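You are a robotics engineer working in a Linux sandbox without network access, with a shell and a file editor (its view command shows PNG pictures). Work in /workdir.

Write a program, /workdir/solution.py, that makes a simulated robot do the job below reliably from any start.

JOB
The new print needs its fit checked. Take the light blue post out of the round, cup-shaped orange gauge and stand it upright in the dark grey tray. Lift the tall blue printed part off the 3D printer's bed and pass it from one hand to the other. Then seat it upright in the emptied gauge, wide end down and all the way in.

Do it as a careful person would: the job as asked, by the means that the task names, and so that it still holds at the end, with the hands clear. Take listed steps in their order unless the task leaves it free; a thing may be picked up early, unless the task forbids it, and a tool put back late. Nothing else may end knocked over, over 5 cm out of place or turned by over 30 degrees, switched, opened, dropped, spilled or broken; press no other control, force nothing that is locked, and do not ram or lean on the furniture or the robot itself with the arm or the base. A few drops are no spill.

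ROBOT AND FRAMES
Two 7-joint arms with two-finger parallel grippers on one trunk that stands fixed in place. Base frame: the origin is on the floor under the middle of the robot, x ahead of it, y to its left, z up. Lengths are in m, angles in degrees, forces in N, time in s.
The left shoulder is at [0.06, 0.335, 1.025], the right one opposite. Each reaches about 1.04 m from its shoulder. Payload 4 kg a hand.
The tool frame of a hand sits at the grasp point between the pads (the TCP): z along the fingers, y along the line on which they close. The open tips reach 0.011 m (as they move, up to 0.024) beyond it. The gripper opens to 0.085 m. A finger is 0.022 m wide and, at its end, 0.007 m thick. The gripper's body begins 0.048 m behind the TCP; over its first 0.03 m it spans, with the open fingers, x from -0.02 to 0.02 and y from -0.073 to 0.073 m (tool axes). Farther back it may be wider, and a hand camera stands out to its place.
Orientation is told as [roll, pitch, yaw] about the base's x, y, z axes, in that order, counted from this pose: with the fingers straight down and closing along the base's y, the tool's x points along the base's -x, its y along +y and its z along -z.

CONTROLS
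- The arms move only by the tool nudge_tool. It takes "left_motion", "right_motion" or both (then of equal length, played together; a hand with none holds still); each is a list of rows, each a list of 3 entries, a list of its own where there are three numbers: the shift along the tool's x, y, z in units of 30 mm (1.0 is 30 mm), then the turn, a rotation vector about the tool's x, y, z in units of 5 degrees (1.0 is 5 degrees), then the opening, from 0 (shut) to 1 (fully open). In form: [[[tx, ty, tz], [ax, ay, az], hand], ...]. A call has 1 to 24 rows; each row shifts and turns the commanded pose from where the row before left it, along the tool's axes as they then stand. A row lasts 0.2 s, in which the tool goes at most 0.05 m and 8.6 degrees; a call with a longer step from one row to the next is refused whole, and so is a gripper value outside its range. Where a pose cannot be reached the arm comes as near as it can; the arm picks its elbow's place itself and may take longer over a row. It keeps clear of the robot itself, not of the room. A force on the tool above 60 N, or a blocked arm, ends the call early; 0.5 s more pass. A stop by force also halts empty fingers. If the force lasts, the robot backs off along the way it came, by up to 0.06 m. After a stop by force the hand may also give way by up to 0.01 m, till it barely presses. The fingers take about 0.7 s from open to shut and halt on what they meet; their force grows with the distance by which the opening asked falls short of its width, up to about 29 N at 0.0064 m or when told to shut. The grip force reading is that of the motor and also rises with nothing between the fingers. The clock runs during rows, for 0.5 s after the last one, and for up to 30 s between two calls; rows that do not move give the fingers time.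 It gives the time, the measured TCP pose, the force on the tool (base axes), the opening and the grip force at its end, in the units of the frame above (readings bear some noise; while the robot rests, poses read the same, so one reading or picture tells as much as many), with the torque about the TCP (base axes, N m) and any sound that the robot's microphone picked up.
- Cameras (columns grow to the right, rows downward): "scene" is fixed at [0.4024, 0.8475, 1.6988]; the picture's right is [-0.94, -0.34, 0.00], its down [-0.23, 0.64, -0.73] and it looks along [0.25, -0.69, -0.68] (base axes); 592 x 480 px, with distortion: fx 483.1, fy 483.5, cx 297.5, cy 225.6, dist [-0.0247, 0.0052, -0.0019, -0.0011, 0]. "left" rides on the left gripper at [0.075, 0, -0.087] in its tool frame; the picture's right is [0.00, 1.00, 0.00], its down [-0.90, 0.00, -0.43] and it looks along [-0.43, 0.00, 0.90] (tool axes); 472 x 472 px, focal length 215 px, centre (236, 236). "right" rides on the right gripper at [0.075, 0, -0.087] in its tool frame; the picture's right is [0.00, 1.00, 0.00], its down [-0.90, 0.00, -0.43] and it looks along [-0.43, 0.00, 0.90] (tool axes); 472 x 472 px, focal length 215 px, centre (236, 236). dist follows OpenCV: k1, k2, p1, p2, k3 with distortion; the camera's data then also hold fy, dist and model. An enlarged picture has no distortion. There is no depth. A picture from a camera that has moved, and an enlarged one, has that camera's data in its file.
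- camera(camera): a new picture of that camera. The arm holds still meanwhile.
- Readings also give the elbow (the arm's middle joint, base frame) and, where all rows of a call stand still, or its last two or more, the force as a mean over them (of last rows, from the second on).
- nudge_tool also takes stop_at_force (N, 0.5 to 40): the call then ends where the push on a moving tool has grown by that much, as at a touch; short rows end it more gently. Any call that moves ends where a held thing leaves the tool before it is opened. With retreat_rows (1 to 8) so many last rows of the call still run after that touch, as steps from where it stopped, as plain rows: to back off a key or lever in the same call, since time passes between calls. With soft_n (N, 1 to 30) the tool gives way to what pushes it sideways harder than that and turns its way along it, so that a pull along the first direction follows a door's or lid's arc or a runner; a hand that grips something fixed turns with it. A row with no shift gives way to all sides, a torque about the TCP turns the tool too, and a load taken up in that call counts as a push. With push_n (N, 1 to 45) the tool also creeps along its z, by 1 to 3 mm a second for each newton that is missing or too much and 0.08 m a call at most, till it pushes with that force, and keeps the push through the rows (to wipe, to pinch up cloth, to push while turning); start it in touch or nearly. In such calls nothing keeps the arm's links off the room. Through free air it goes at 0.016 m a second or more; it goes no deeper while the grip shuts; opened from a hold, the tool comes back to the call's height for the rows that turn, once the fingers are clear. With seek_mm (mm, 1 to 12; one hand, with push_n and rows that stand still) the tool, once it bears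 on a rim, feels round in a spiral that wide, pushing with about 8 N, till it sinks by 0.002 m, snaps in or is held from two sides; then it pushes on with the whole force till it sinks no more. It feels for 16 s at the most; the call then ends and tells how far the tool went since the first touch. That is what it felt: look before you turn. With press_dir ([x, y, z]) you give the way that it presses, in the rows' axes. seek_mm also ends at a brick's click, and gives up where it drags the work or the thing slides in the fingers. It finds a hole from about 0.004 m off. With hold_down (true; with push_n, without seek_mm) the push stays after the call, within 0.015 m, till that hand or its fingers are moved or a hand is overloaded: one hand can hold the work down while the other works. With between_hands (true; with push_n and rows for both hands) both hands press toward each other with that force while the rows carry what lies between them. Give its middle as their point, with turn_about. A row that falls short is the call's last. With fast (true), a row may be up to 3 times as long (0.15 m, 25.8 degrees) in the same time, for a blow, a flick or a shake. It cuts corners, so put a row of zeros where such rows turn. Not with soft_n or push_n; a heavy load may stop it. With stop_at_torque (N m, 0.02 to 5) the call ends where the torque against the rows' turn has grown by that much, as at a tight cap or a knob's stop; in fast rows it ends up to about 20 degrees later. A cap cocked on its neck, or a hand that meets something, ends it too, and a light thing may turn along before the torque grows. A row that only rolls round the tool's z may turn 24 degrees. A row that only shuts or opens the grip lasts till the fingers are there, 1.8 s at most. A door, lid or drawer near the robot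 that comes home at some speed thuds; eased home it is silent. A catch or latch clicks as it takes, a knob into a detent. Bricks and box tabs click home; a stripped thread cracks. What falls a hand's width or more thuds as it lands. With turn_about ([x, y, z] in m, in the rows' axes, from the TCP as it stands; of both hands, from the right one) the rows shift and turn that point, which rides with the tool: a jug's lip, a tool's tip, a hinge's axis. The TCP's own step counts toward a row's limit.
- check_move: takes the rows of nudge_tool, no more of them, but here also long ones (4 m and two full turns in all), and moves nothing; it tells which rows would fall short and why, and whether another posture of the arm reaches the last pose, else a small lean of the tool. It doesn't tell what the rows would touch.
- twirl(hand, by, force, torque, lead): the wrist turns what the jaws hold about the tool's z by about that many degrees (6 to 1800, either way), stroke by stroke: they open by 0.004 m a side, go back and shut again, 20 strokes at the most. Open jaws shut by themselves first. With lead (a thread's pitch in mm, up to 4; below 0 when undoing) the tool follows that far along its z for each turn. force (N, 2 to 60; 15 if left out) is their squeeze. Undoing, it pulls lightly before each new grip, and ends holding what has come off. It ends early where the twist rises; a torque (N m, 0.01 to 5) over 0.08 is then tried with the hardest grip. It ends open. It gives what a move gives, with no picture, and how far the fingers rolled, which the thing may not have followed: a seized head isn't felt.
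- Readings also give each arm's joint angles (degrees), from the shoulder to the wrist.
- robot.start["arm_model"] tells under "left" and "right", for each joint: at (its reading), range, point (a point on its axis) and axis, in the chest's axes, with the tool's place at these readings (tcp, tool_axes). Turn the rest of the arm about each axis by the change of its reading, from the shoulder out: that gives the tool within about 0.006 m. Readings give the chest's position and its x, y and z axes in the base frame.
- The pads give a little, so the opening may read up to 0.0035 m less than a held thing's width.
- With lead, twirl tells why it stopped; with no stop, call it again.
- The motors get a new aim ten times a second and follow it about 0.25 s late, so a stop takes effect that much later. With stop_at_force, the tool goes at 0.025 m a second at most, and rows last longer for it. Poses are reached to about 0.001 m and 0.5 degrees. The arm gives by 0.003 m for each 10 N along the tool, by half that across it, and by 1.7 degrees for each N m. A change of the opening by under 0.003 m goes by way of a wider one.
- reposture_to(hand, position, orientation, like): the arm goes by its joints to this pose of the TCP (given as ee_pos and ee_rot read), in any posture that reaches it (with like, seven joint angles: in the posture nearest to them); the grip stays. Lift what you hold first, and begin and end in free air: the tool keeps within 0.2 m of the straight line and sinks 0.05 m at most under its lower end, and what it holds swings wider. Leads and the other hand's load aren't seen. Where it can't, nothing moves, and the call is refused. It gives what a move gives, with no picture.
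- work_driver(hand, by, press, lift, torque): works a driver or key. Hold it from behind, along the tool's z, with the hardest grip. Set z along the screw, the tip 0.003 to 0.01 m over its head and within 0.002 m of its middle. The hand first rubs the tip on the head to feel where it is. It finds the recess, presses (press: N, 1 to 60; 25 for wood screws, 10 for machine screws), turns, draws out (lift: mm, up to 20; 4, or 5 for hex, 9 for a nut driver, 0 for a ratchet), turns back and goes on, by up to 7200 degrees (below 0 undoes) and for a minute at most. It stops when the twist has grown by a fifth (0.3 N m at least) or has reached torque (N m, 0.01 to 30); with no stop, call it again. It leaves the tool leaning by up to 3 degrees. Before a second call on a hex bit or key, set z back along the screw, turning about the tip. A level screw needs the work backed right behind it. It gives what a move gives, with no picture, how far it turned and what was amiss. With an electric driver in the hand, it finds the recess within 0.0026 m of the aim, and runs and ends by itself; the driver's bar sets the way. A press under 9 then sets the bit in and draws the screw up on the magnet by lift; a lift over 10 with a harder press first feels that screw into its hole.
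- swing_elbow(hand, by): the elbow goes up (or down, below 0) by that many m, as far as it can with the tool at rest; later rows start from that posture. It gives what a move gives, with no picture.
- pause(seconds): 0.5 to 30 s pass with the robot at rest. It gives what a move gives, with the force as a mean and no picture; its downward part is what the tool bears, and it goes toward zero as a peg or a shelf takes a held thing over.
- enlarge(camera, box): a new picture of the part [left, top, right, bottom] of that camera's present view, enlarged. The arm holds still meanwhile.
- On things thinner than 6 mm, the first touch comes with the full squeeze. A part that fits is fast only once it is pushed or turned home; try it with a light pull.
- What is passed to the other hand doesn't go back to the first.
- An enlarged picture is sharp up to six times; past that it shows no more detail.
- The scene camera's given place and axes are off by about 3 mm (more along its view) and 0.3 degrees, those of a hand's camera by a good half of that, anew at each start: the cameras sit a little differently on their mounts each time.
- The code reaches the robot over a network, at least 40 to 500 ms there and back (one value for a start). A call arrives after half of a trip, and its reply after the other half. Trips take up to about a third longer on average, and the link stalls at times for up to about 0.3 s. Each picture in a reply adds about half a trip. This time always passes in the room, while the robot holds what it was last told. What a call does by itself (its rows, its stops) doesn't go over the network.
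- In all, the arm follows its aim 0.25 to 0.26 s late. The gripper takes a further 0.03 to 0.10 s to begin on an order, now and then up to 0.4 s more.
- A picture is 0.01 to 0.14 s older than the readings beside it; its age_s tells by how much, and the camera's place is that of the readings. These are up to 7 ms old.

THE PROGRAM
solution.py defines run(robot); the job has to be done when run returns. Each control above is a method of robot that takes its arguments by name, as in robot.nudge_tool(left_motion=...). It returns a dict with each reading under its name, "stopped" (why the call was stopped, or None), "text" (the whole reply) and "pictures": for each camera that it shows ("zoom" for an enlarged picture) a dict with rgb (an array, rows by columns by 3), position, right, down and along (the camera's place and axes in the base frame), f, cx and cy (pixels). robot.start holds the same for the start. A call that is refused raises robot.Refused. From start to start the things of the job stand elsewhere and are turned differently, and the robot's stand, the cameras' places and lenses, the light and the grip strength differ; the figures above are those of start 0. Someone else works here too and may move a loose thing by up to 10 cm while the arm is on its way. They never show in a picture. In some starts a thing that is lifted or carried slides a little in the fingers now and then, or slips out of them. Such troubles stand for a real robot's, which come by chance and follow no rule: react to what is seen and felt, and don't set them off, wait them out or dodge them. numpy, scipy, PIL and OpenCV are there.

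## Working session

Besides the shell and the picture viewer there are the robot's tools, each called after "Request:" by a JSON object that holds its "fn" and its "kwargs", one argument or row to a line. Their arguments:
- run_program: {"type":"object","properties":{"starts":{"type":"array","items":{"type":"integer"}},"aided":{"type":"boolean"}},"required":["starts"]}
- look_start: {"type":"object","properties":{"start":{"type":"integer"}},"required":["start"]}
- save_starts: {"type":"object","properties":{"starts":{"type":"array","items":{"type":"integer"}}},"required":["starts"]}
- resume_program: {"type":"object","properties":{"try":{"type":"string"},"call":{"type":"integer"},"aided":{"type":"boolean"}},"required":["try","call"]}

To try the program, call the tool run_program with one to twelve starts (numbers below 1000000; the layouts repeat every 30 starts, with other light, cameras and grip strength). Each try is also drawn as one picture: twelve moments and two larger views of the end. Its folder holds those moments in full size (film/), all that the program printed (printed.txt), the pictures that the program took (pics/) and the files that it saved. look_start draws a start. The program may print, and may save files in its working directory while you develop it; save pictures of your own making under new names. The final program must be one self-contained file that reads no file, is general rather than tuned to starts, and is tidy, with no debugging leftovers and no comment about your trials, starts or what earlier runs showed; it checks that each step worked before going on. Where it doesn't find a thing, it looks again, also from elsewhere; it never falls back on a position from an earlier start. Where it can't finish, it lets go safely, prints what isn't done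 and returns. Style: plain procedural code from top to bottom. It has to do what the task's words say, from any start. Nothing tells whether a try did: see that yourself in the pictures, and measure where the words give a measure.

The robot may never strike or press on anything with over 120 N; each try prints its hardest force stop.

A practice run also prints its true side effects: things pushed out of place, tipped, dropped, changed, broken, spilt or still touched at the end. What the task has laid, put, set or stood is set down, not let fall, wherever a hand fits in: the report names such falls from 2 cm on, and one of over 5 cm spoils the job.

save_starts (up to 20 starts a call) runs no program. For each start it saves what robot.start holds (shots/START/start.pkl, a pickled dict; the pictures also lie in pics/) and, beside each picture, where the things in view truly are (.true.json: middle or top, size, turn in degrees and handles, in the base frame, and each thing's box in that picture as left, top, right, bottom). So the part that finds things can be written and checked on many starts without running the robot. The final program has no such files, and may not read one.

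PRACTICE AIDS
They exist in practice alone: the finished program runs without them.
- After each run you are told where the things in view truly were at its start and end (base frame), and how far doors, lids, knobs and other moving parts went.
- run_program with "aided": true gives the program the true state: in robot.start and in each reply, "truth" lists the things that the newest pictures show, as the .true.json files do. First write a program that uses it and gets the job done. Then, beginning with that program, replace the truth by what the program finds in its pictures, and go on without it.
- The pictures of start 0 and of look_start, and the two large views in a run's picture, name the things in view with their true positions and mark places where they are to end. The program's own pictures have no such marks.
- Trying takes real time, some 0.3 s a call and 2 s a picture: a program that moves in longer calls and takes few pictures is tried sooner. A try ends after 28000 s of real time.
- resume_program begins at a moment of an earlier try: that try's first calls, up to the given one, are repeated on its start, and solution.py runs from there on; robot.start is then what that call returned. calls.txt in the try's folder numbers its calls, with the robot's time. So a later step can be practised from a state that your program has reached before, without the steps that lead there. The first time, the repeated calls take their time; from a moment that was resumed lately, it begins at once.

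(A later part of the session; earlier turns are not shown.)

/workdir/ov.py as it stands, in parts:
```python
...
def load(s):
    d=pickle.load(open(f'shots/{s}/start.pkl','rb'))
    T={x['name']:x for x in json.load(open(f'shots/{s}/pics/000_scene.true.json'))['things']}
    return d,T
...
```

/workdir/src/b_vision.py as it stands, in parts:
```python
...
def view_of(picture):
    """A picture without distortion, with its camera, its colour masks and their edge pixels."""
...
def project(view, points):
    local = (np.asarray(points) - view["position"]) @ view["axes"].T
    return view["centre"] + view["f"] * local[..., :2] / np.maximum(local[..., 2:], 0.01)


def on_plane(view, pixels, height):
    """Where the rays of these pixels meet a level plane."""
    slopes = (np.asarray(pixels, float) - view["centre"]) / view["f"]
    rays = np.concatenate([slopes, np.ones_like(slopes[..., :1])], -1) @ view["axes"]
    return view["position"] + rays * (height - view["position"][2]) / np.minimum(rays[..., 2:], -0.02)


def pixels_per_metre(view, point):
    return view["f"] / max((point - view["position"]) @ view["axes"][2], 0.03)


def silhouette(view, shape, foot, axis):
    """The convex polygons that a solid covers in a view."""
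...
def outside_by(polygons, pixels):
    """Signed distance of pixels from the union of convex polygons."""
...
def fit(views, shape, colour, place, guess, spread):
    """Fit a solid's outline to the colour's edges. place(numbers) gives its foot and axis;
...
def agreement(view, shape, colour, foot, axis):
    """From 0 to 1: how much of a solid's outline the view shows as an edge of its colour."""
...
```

```bash
cd /workdir; cat > src/a_head.py <<'E'
"""Fit check of a new print: the post goes into the tray, the part from the printer to the other hand and into the gauge."""
import cv2
import numpy as np
from scipy.optimize import least_squares
from scipy.spatial import cKDTree
from scipy.spatial.distance import cdist
from scipy.spatial.transform import Rotation

UP = np.array([0.0, 0.0, 1.0])

# The round things are given as convex sections of (radius, height) rings.
# The post and the printed part have the same shape; either is called a piece.
FOOT_RADIUS, SHAFT_RADIUS, PIECE_HEIGHT = 0.0315, 0.016, 0.138
PIECE = [[(FOOT_RADIUS, 0.0), (FOOT_RADIUS, 0.010), (SHAFT_RADIUS, 0.052)],
         [(SHAFT_RADIUS, 0.052), (SHAFT_RADIUS, 0.134), (0.012, PIECE_HEIGHT)]]
LYING_SLOPE = 0.125
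GAUGE_RADIUS, GAUGE_HEIGHT, GAUGE_FLOOR = 0.042, 0.030, 0.006
GAUGE = [[(GAUGE_RADIUS, 0.0), (GAUGE_RADIUS, 0.027), (0.037, GAUGE_HEIGHT)]]
TRAY_HALF, TRAY_HEIGHT, TRAY_FLOOR = np.array([0.100, 0.065]), 0.028, 0.004

# Heights of the bench top and the printer's bed, and those at which a held foot and an empty hand travel.
BENCH, BED, BED_HALF = 0.900, 0.989, 0.075
CARRY_HEIGHTS, TRAVEL_HEIGHT = (BENCH + 0.048, BED + 0.030, BENCH + 0.170), BENCH + 0.190

SHOULDER = {"left": np.array([0.06, 0.335, 1.025]), "right": np.array([0.06, -0.335, 1.025])}
WRIST_BEHIND_TOOL, WRIST_REACH = 0.31, (0.26, 0.728)
# Where a hand waits (position, heading, dip), and a posture there that is far from the joints' ends.
REST = {"left": ([0.47, 0.27, 1.17], -25, 30), "right": ([0.45, -0.10, 1.17], 45, 25)}
REST_POSTURE = [0, -15, 0, 125, 105, -35, -90]
# An open hand with its camera and wrist, as spheres (x, y, z, radius) in the tool frame.
HAND = np.array([[0, side * y, z, radius] for side in (-1, 1)
                 for y, z, radius in ((0.046, 0.0, 0.013), (0.050, -0.028, 0.017), (0.051, -0.060, 0.022))]
                + [[0, 0, -z, 0.043 + 0.03 * z] for z in (0.10, 0.14, 0.18, 0.22, 0.26, 0.30, 0.34)]
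                + [[0.075, 0, -0.105, 0.032], [0.05, 0, -0.16, 0.035]])
OTHER = {"left": "right", "right": "left", "post": "part", "part": "post"}

readings = {}   # the robot's newest readings
aimed = {}      # hand: its commanded position and axes
grip = {}       # hand: its commanded opening
held = {}       # hand: name, foot and axis of its piece, in the tool frame
places = {}     # post, part: foot and axis; gauge: middle of its base; tray, bed: middle and heading


class Trouble(Exception):
    """A step did not work, and things have to be looked at afresh."""


def unit(vector):
    return vector / np.linalg.norm(vector)


def level(vector):
    return np.array([vector[0], vector[1], 0.0])


def at_height(point, height):
    return level(point) + height * UP


def apart(one, another):
    return np.linalg.norm(level(one - another))


def bearing(vector):
    return np.degrees(np.arctan2(vector[1], vector[0]))


def wrapped(degrees):
    return (degrees + 180) % 360 - 180


def toward(heading):
    return np.array([np.cos(np.radians(heading)), np.sin(np.radians(heading)), 0.0])


def turn(axis, degrees):
    return Rotation.from_rotvec(np.radians(degrees) * np.asarray(axis)).as_matrix()


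def lean(axis):
    return np.degrees(np.arccos(np.clip(axis[2], -1, 1)))


def tipping(axis):
    """The shortest turn that takes the vertical to this axis."""
    return turn(toward(bearing(axis) + 90), lean(axis))


def aim(heading, dip):
    """Tool axes with the fingers pointing along a heading, dipped below the level, the camera on top."""
    return turn(UP, heading) @ turn([0, 1, 0], dip) @ np.array([[0, 0, 1], [0, -1, 0], [1, 0, 0]])

E
cat > src/c_find.py <<'E'

def agreements(views, shape, colour, foot, axis):
    return np.array([agreement(view, shape, colour, foot, axis) for view in views])


def blobs_near(views, colour, height, near, within):
    """The outlines of that colour, of about a piece's size, as points on a level plane."""
    for view in views:
        for blob in view[colour + " blobs"]:
            middle = on_plane(view, blob.mean(0), height)
            size = np.hypot(*np.ptp(blob, axis=0)) / pixels_per_metre(view, middle)
            if 0.04 < size < 0.25 and apart(middle, near) < within:
                yield middle, on_plane(view, blob, height)


def upright_fits(views, shape, colour, floor, near, within):
    """Possible places (foot, axis) of a thing that stands on a floor."""
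    seeds = [near]
    for middle, _ in blobs_near(views, colour, floor + 0.45 * shape[-1][-1][1], near, within):
        if all(apart(middle, seed) > 0.012 for seed in seeds):
            seeds.append(middle)
    fits = [fit(views, shape, colour, lambda numbers: (numbers, UP), at_height(seed, floor), [0.02, 0.02, 0.0005])
            for seed in seeds]
    return [(foot, axis) for foot, axis in fits if abs(foot[2] - floor) < 0.008 and apart(foot, near) < within]


def lying_fits(views, floor, near, within):
    """Possible places (foot, axis) of a piece that lies on a floor."""
    def place(numbers):
        axis = unit(toward(numbers[2]) - LYING_SLOPE * UP)
        return at_height(numbers, floor + 0.025) - 0.06 * axis, axis

    fits = []
    for middle, outline in blobs_near(views, "blue", floor + 0.025, near, within):
        heading = bearing(np.linalg.eigh(np.cov(outline.T))[1][:, -1])
        fits += [fit(views, PIECE, "blue", place, [*middle[:2], heading + flip], [0.02, 0.02, 20]) for flip in (0, 180)]
    return fits


def free_fit(views, foot, axis):
    """The place of a piece that may lean any way, from a first guess."""
    def place(numbers):
        leaning = tipping(axis) @ unit(np.array([numbers[3], numbers[4], 1.0]))
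        return numbers[:3] - 0.06 * leaning, leaning

    return fit(views, PIECE, "blue", place, [*(foot + 0.06 * axis), 0, 0], [0.01, 0.01, 0.01, 0.2, 0.2])


def without(view, name):
    """The view without the blue edges of a piece whose place is known."""
    if name not in places:
        return view
    foot, axis = places[name]
    polygons, margin = silhouette(view, PIECE, foot, axis), 0.010 * pixels_per_metre(view, foot)
    blobs = [blob[outside_by(polygons, blob) > margin] for blob in view["blue blobs"]]
    return {**view, "blue blobs": [blob for blob in blobs if len(blob) > 25]}


def find_piece(views, name, near, within):
    """Foot and axis of the post or the part, be it standing, leaning or lying; None if it is not seen."""
    views = [without(view, OTHER[name]) for view in views]

    def merit(place):
        return np.sum(agreements(views, PIECE, "blue", *place) ** 2)

    floors = (BENCH + TRAY_FLOOR, BED) if name == "part" else (BENCH + TRAY_FLOOR,)
    fits = [place for floor in floors for place in upright_fits(views, PIECE, "blue", floor, near, within)]
    standing = max(fits, key=merit, default=None)
    fits += [place for floor in floors for place in lying_fits(views, floor, near, within)]
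    fits = [free_fit(views, *place) for place in sorted(fits, key=merit)[-4:]]
    best = max((place for place in fits if BENCH - 0.01 < place[0][2] < BED + 0.06), key=merit, default=standing)
    if standing is not None and (merit(standing) > 0.8 * merit(best)
                                 or (lean(best[1]) < 4 and abs(best[0][2] - standing[0][2]) < 0.010)):
        best = standing
    return best if best is not None and agreements(views, PIECE, "blue", *best).max() > 0.5 else None


def find_gauge(views, near, within):
    """The middle of the gauge's base; None if it is not seen."""
    feet = [foot for foot, _ in upright_fits(views, GAUGE, "orange", BENCH, near, within)]
    best = max(feet, key=lambda foot: np.sum(agreements(views, GAUGE, "orange", foot, UP) ** 2), default=None)
    seen = best is not None and agreements(views, GAUGE, "orange", best, UP).max() > 0.55
    return at_height(best, BENCH) if seen else None


def level_grid(half_size, cell):
    steps = np.arange(-round(half_size / cell), round(half_size / cell) + 1) * cell
    return np.stack(np.meshgrid(steps, steps, [0.0], indexing="ij"), -1)[:, :, 0]


def pixels_of(view, points):
    """Row and column of each point in the view, and whether it lies in the picture."""
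    pixels = np.rint(project(view, points)).astype(int)
    rows, columns = view["value"].shape
    seen = ((pixels >= 0) & (pixels < [columns, rows])).all(-1) & ((points - view["position"]) @ view["axes"][2] > 0.02)
    return (np.clip(pixels[..., 1], 0, rows - 1), np.clip(pixels[..., 0], 0, columns - 1)), seen


def beyond_tray(offsets, heading):
    """How far points lie outside the tray's rim, given their offsets from its middle."""
    return (np.abs(np.stack([offsets @ toward(heading), offsets @ toward(heading + 90)], -1)) - TRAY_HALF).max(-1)


def tray_matches(view, near, within):
    """For each heading the best match of a dark grey rectangle on the pale bench, as (score, middle, heading)."""
    cell = 0.005
    points = at_height(near, BENCH + TRAY_HEIGHT / 2) + level_grid(within + 0.16, cell)
    pixels, seen = pixels_of(view, points)
    if seen.sum() < 1500:
        return
    brightness = view["value"][pixels] / max(np.percentile(view["value"][pixels][seen], 80), 1)
    plain = seen & (view["saturation"][pixels] < 95)
    grey, pale = plain & (brightness > 0.2) & (brightness < 0.68), plain & (brightness > 0.72)

    def mean(image, kernel):
        return cv2.filter2D(image.astype(np.float32), -1, kernel / np.float32(kernel.sum()), borderType=cv2.BORDER_CONSTANT)

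    for heading in range(0, 180, 5):
        beyond = beyond_tray(level_grid(0.16, cell), heading)
        inside, around = mean(grey - 2.0 * pale, beyond < 0), mean(pale - 0.6 * grey, (beyond > 0.005) & (beyond < 0.03))
        score = np.maximum(inside, 0) * np.maximum(around, 0)
        peak = np.unravel_index(score.argmax(), score.shape)
        yield score[peak], at_height(points[peak], BENCH), heading


def find_tray(views, near, within):
    """The tray's middle and heading; None if it is not seen."""
    matches = [match for view in views for match in tray_matches(view, near, within)]
    best = max(matches, key=lambda match: match[0], default=[0])
    return best[1:] if best[0] > 0.42 else None


def find_bed(views):
    """The middle of the printer's orange bed and the heading of its open side; None if it is not seen."""
    squares = []
    for view in views:
        for blob in view["orange blobs"]:
            outline = on_plane(view, blob, BED)[:, :2].astype(np.float32)
            middle, sides, heading = cv2.minAreaRect(outline)
            filled = cv2.contourArea(cv2.convexHull(outline)) / max(sides[0] * sides[1], 1e-6)
            misfit = np.abs(np.array(sides) / (2 * BED_HALF) - 1).max() + max(0.0, 0.9 - filled)
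            squares.append((misfit, np.array([*middle, BED]), heading))
    misfit, middle, heading = min(squares, key=lambda square: square[0], default=(1, None, None))
    if misfit > 0.2:
        return None
    front = bearing(places["gauge"] - middle)
    return middle, front + (heading - front + 45) % 90 - 45

E
cat > t2.py <<'E'
import time
from ov import load
exec(open('src/a_head.py').read()+open('src/b_vision.py').read()+open('src/c_find.py').read())
mid=np.array([.7,.2,0])
for s in range(30):
    d,T=load(s);t0=time.time();places.clear()
    vs=[view_of(d['pictures'][c]) for c in ('scene','left','right')]
    def e(x,n): return None if x is None else np.round(1000*(x-T[n]['centre'])[:2]).astype(int) if n in T else '?'
    g=places['gauge']=find_gauge(vs,mid,.6)
    p=places['post']=find_piece(vs,'post',g,.05)
    b=find_bed(vs)
    q=b and find_piece(vs,'part',b[0],.12)
    tr=[max([m[0] for m in tray_matches(v,mid,.45)],default=0) for v in vs]
    t=find_tray(vs,mid,.45)
    sd=[np.round(cv2.minAreaRect(on_plane(vs[0],bl,BED)[:,:2].astype(np.float32))[1],3) for bl in vs[0]['orange blobs'] if apart(on_plane(vs[0],bl.mean(0),BED),np.array(T['blue printed part']['centre']))<.08]
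    print(s,'g',e(g,'orange flange gauge'),'post',e(p[0],'light blue printed post'),round(lean(p[1])),'part',q and (e(q[0],'blue printed part'),round(lean(q[1]))),'tray',np.round(tr,2),t and e(t[0],'finished parts tray'),'bed',b and (e(b[0],'blue printed part'),round(b[1])),sd,round(time.time()-t0,1))
E
python3 t2.py | sed 's/array//g'
```

```text
0 g [3 1] post [4 0] 0 part None tray [0.72 0.44 0.25] [5 6] bed None [([0.179, 0.187])] 1.7
1 g [1 1] post [5 2] 0 part None tray [0.76 0.65 0.54] [ 0 -2] bed None [([0.18 , 0.177])] 1.9
2 g [0 1] post [-1  1] 0 part (([ 5, -5]), 0) tray [0.69 0.34 0.25] [-13  -3] bed (([-6,  3]), 136) [([0.175, 0.179])] 2.4
3 g [1 1] post [7 7] 0 part None tray [0.67 0.41 0.19] [15  7] bed None [([0.176, 0.187])] 1.7
4 g [ 7 -2] post [6 0] 0 part None tray [0.63 0.34 0.17] [ 9 -3] bed None [([0.18, 0.19])] 1.6
5 g [1 3] post [0 0] 0 part None tray [0.83 0.2  0.27] [-3  6] bed None [([0.18 , 0.171])] 1.6
6 g [-4  5] post [-3  6] 0 part (([-6,  2]), 0) tray [0.91 0.34 0.16] [-3  5] bed (([-22,  19]), 136) [([0.038, 0.029]), ([0.177, 0.154])] 1.9
7 g [-4  4] post [-5  2] 0 part None tray [0.42 0.31 0.3 ] [  13 -794] bed None [([0.183, 0.191])] 1.7
8 g [5 3] post [0 0] 0 part None tray [0.86 0.35 0.19] [5 4] bed None [([0.174, 0.099])] 1.8
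9 g [-3 -4] post [-3 -2] 0 part None tray [0.8  0.16 0.14] [-2  9] bed None [([0.183, 0.183])] 1.6
10 g [0 1] post [-2 -1] 0 part None tray [0.9  0.43 0.26] [-3  5] bed None [([0.178, 0.176])] 1.7
11 g [ 3 -1] post [4 0] 0 part (([-18, -56]), 0) tray [0.71 0.55 0.26] [ 1 17] bed (([-11,  13]), 134) [([0.176, 0.174])] 2.0
12 g [2 2] post [1 1] 0 part (([ 5, -7]), 0) tray [0.75 0.33 0.31] [6 6] bed (([-7,  6]), 135) [([0.18 , 0.165])] 1.8
13 g [5 0] post [3 0] 0 part (([ 6, -1]), 0) tray [0.91 0.28 0.19] [9 3] bed (([2, 5]), 135) [([0.177, 0.173])] 1.9
14 g [2 0] post [3 0] 0 part None tray [0.86 0.16 0.25] [ 0 14] bed None [([0.178, 0.175])] 1.6
15 g [-1  1] post [1 3] 0 part None tray [0.75 0.69 0.25] [6 3] bed None [([0.18 , 0.177])] 1.7
16 g [-1 -1] post [ 0 -1] 0 part (([-16, -64]), 0) tray [0.91 0.28 0.25] [3 0] bed (([-9,  5]), 134) [([0.176, 0.173])] 1.9
17 g [4 1] post [3 1] 0 part None tray [0.71 0.25 0.25] [9 1] bed None [([0.18 , 0.175])] 1.7
18 g [ 4 -1] post [ 4 -1] 0 part None tray [0.69 0.36 0.27] [3 3] bed None [([0.183, 0.1  ])] 1.6
19 g [-3  3] post [-3  3] 0 part None tray [0.59 0.38 0.2 ] [-6 -5] bed None [([0.089, 0.035]), ([0.181, 0.173])] 1.8
20 g [1 0] post [2 1] 0 part None tray [0.82 0.51 0.2 ] [0 1] bed None [([0.18 , 0.178])] 1.6
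21 g [2 1] post [4 0] 0 part None tray [0.68 0.34 0.15] [-6  8] bed None [([0.177, 0.185])] 1.8
22 g [ 2 -1] post [ 1 -2] 0 part (([ -2, -94]), 0) tray [0.73 0.41 0.33] [ 6 12] bed (([-4,  6]), 135) [([0.178, 0.175])] 1.9
23 g [3 0] post [5 0] 0 part (([4, 0]), 0) tray [0.75 0.36 0.22] [ 6 -2] bed (([-4, 10]), 135) [([0.18 , 0.176])] 1.9
24 g [1 1] post [3 0] 0 part (([1, 0]), 0) tray [0.44 0.32 0.16] [3 2] bed (([-10,   7]), 135) [([0.175, 0.18 ])] 1.7
25 g [0 2] post [0 0] 0 part None tray [0.63 0.24 0.25] [ 3 -1] bed None [([0.18 , 0.186])] 1.4
26 g [1 2] post [2 2] 0 part None tray [0.72 0.29 0.37] [-3  6] bed None [([0.179, 0.176])] 1.5
27 g [-1  1] post [-1  0] 0 part None tray [0.88 0.38 0.25] [5 7] bed None [([0.176, 0.157])] 1.9
28 g [5 1] post [5 0] 0 part None tray [0.61 0.32 0.18] [7 7] bed None [([0.178, 0.119]), ([0.076, 0.021])] 1.7
29 g [-1  0] post [2 2] 0 part None tray [0.81 0.29 0.17] [-1 -5] bed None [([0.185, 0.175])] 1.8
```

```bash
cd /workdir; sed -i 's/0.989, 0.075$/0.989, 0.089/' src/a_head.py; python3 - <<'E'
s=open('src/c_find.py').read()
a=s.index('def tray_matches');b=s.index('def find_bed')
s=s[:a]+'''def find_tray(views, near, within):
    """The middle and heading of a plain dark grey rectangle on the pale bench; None if it is not seen."""
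    cell = 0.005
    points = at_height(near, BENCH + TRAY_HEIGHT / 2) + level_grid(within + 0.16, cell)
    maps = []
    for view in views:
        pixels, seen = pixels_of(view, points)
        if seen.sum() > 1500:
            bench = max(np.percentile(view["value"][pixels][seen], 80), 1)
            brightness = view["value"][pixels] / bench
            roughness = np.abs(view["value"] - cv2.blur(view["value"].astype(np.float32), (5, 5)))[pixels] / bench
            plain = seen & (view["saturation"][pixels] < 95)
            maps.append((plain & (brightness > 0.2) & (brightness < 0.68) & (roughness < 0.06), plain & (brightness > 0.72)))

    def mean(image, where):
        kernel = where / np.float32(where.sum())
        return np.maximum(cv2.filter2D(image.astype(np.float32), -1, kernel, borderType=cv2.BORDER_CONSTANT), 0)

    best, tray = 0.4, None
    for heading in range(0, 180, 5):
        beyond = beyond_tray(level_grid(0.16, cell), heading)
        inside, around = beyond < 0, (beyond > 0.005) & (beyond < 0.03)
        score = sum((mean(grey - 2.0 * pale, inside) * mean(pale - 0.6 * grey, around) for grey, pale in maps),
                    np.zeros(points.shape[:2]))
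        peak = np.unravel_index(score.argmax(), score.shape)
        if score[peak] > best:
            best, tray = score[peak], (at_height(points[peak], BENCH), heading)
    return tray


'''+s[b:]
s=s.replace('''    floors = (BENCH + TRAY_FLOOR, BED) if name == "part" else (BENCH + TRAY_FLOOR,)
    fits = [place for floor in floors for place in upright_fits(views, PIECE, "blue", floor, near, within)]
    standing = max(fits, key=merit, default=None)
    fits += [place for floor in floors for place in lying_fits(views, floor, near, within)]
    fits = [free_fit(views, *place) for place in sorted(fits, key=merit)[-4:]]
    best = max((place for place in fits if BENCH - 0.01 < place[0][2] < BED + 0.06), key=merit, default=standing)
''','''    def supported(place):
        lowest = min(place[0][2] - FOOT_RADIUS * np.hypot(*place[1][:2]), place[0][2] + PIECE_HEIGHT * place[1][2])
        on_bench = -0.012 < lowest - BENCH < 0.04 and (lean(place[1]) > 45 or not over_bed(place[0]))
        return on_bench or (abs(lowest - BED) < 0.012 and over_bed(place[0] + 0.05 * place[1]))

    floors = (BENCH + TRAY_FLOOR, BED)
    fits = [place for floor in floors for place in upright_fits(views, PIECE, "blue", floor, near, within) if supported(place)]
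    standing = max(fits, key=merit, default=None)
    fits += [place for floor in floors for place in lying_fits(views, floor, near, within) if supported(place)]
    fits = [free_fit(views, *place) for place in sorted(fits, key=merit)[-4:]]
    best = max(filter(supported, fits), key=merit, default=standing)
''')
s=s.replace('''def find_piece(''','''def over_bed(point):
    middle, front = places["bed"]
    return max(abs((point - middle) @ toward(front + side)) for side in (0, 90)) < BED_HALF + 0.015


def find_piece(''')
open('src/c_find.py','w').write(s)
E
cat > t2.py <<'E'
import time
from ov import load
exec(open('src/a_head.py').read()+open('src/b_vision.py').read()+open('src/c_find.py').read().replace('    return tray\n','    globals()["BEST"]=best\n    return tray\n'))
mid=np.array([.7,.2,0])
for s in range(40):
    d,T=load(s);t0=time.time();places.clear()
    vs=[view_of(d['pictures'][c]) for c in ('scene','left','right')]
    def e(x,n): return None if x is None else np.round(1000*(x-T[n]['centre'])[:2]).astype(int) if n in T else '?'
    g=places['gauge']=find_gauge(vs,mid,.6)
    b=find_bed(vs)
    places['bed']=b or (np.array(T['blue printed part']['centre']),135)
    p=places['post']=find_piece(vs,'post',g,.05)
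    q=b and find_piece(vs,'part',b[0],.12)
    t=find_tray(vs,mid,.45)
    print(s,'post',e(p[0],'light blue printed post'),round(lean(p[1])),'part',q and (e(q[0],'blue printed part'),round(lean(q[1]))),'tray',np.round(BEST,2),t and e(t[0],'finished parts tray'),'bed',b and (e(b[0],'blue printed part'),round(b[1])),round(time.time()-t0,1))
E
python3 t2.py | sed 's/array//g'
```

```text
0 post [4 0] 0 part (([ 8, -3]), 0) tray 1.06 [5 1] bed (([-3,  7]), 136) 1.9
1 post [5 2] 0 part (([ -1, -11]), 0) tray 1.88 [-5 -2] bed (([-5, -5]), 134) 1.9
2 post [-1  1] 0 part (([ 5, -5]), 0) tray 1.07 [-13  -3] bed (([-6,  3]), 136) 2.1
3 post [7 7] 0 part (([ 4, 12]), 0) tray 0.94 [10  7] bed (([-7, 22]), 135) 1.4
4 post [6 0] 0 part (([14, -9]), 0) tray 1.05 [4 2] bed (([ 6, -1]), 136) 1.4
5 post [0 0] 0 part (([-11,   3]), 0) tray 0.82 [-3  6] bed (([-14,   9]), 134) 1.6
6 post [-3  6] 0 part (([-6,  2]), 0) tray 1.17 [-3  0] bed (([-22,  19]), 136) 1.3
7 post [-5  2] 0 part (([-5, -3]), 0) tray 0.7 [-7  1] bed (([-17,   8]), 133) 1.8
8 post [0 0] 0 part None tray 1.04 [5 4] bed None 1.2
9 post [-3 -2] 0 part (([-1, -8]), 0) tray 0.83 [-2 -1] bed (([-9,  2]), 135) 1.4
10 post [-2 -1] 0 part (([-2,  0]), 0) tray 1.15 [-3  0] bed (([-7,  7]), 134) 1.9
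11 post [4 0] 0 part (([-12, -27]), 90) tray 1.16 [-4  2] bed (([-11,  13]), 134) 1.8
12 post [1 1] 0 part (([ 5, -7]), 0) tray 1.05 [6 1] bed (([-7,  6]), 135) 1.6
13 post [3 0] 0 part (([ 6, -1]), 0) tray 0.95 [9 3] bed (([2, 5]), 135) 1.6
14 post [3 0] 0 part (([-17, -30]), 80) tray 0.82 [ 0 14] bed (([-9, 15]), 134) 1.8
15 post [1 3] 0 part (([ 0, -8]), 0) tray 1.46 [-9 -7] bed (([-7, -1]), 135) 2.4
16 post [ 0 -1] 0 part (([-5, -1]), 0) tray 1.05 [-2  0] bed (([-9,  5]), 134) 1.9
17 post [3 1] 0 part (([ 8, -7]), 0) tray 0.96 [ 9 -4] bed (([2, 1]), 134) 1.8
18 post [ 4 -1] 0 part None tray 1.23 [-2 -7] bed None 1.6
19 post [-3  3] 0 part (([-4, -8]), 0) tray 0.84 [-6 -5] bed (([-15,   4]), 135) 1.7
20 post [2 1] 0 part (([ 2, -7]), 0) tray 1.43 [5 6] bed (([-7,  1]), 134) 1.8
21 post [4 0] 0 part (([2, 1]), 0) tray 0.87 [-11   3] bed (([-7,  7]), 135) 1.7
22 post [ 1 -2] 0 part (([ 4, -3]), 0) tray 1.08 [6 2] bed (([-4,  6]), 135) 1.6
23 post [5 0] 0 part (([4, 0]), 0) tray 0.98 [6 3] bed (([-4, 10]), 135) 1.5
24 post [3 0] 0 part (([1, 0]), 0) tray 0.7 [-7  7] bed (([-10,   7]), 135) 1.3
25 post [0 0] 0 part (([ 2, -1]), 0) tray 0.73 [ 3 -6] bed (([-8,  6]), 135) 1.9
26 post [2 2] 0 part (([-3, -2]), 0) tray 1.18 [2 1] bed (([-8,  6]), 135) 1.6
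27 post [-1  0] 0 part (([1, 4]), 0) tray 1.07 [0 2] bed (([-14,  21]), 136) 1.9
28 post [5 0] 0 part None tray 0.81 [2 2] bed None 1.6
29 post [2 2] 0 part (([0, 3]), 0) tray 1.08 [-1 -5] bed (([-6,  3]), 135) 2.1
30 post [ 6 -1] 0 part (([ 4, -5]), 0) tray 1.38 [ 5 -4] bed (([-1,  1]), 135) 2.0
31 post [-3 -4] 0 part (([-4, -8]), 0) tray 1.22 [-10  -2] bed (([-14,   0]), 134) 1.7
32 post [0 0] 0 part (([0, 9]), 0) tray 1.05 [2 7] bed (([-6, 16]), 134) 1.9
33 post [-1  0] 0 part (([-1, -5]), 0) tray 1.36 [-5 -3] bed (([-11,   4]), 135) 1.7
34 post [-3  2] 0 part (([-1, -7]), 0) tray 1.07 [-1 12] bed (([-12,   5]), 135) 1.7
35 post [-1 -3] 0 part (([ 0, -9]), 0) tray 0.86 [ 2 -4] bed (([-13,   4]), 135) 1.7
36 post [2 1] 0 part (([-4, -6]), 0) tray 1.02 [7 0] bed (([-7,  3]), 135) 1.4
37 post [ 3 -2] 0 part (([3, 7]), 0) tray 0.72 [-2  1] bed (([-4, 15]), 134) 2.4
38 post [ 0 -1] 0 part (([0, 4]), 0) tray 1.0 [0 4] bed (([-15,  19]), 134) 1.4
39 post [ 3 -1] 0 part (([ -1, -35]), 89) tray 0.97 [ 8 -1] bed (([1, 2]), 135) 2.0
```

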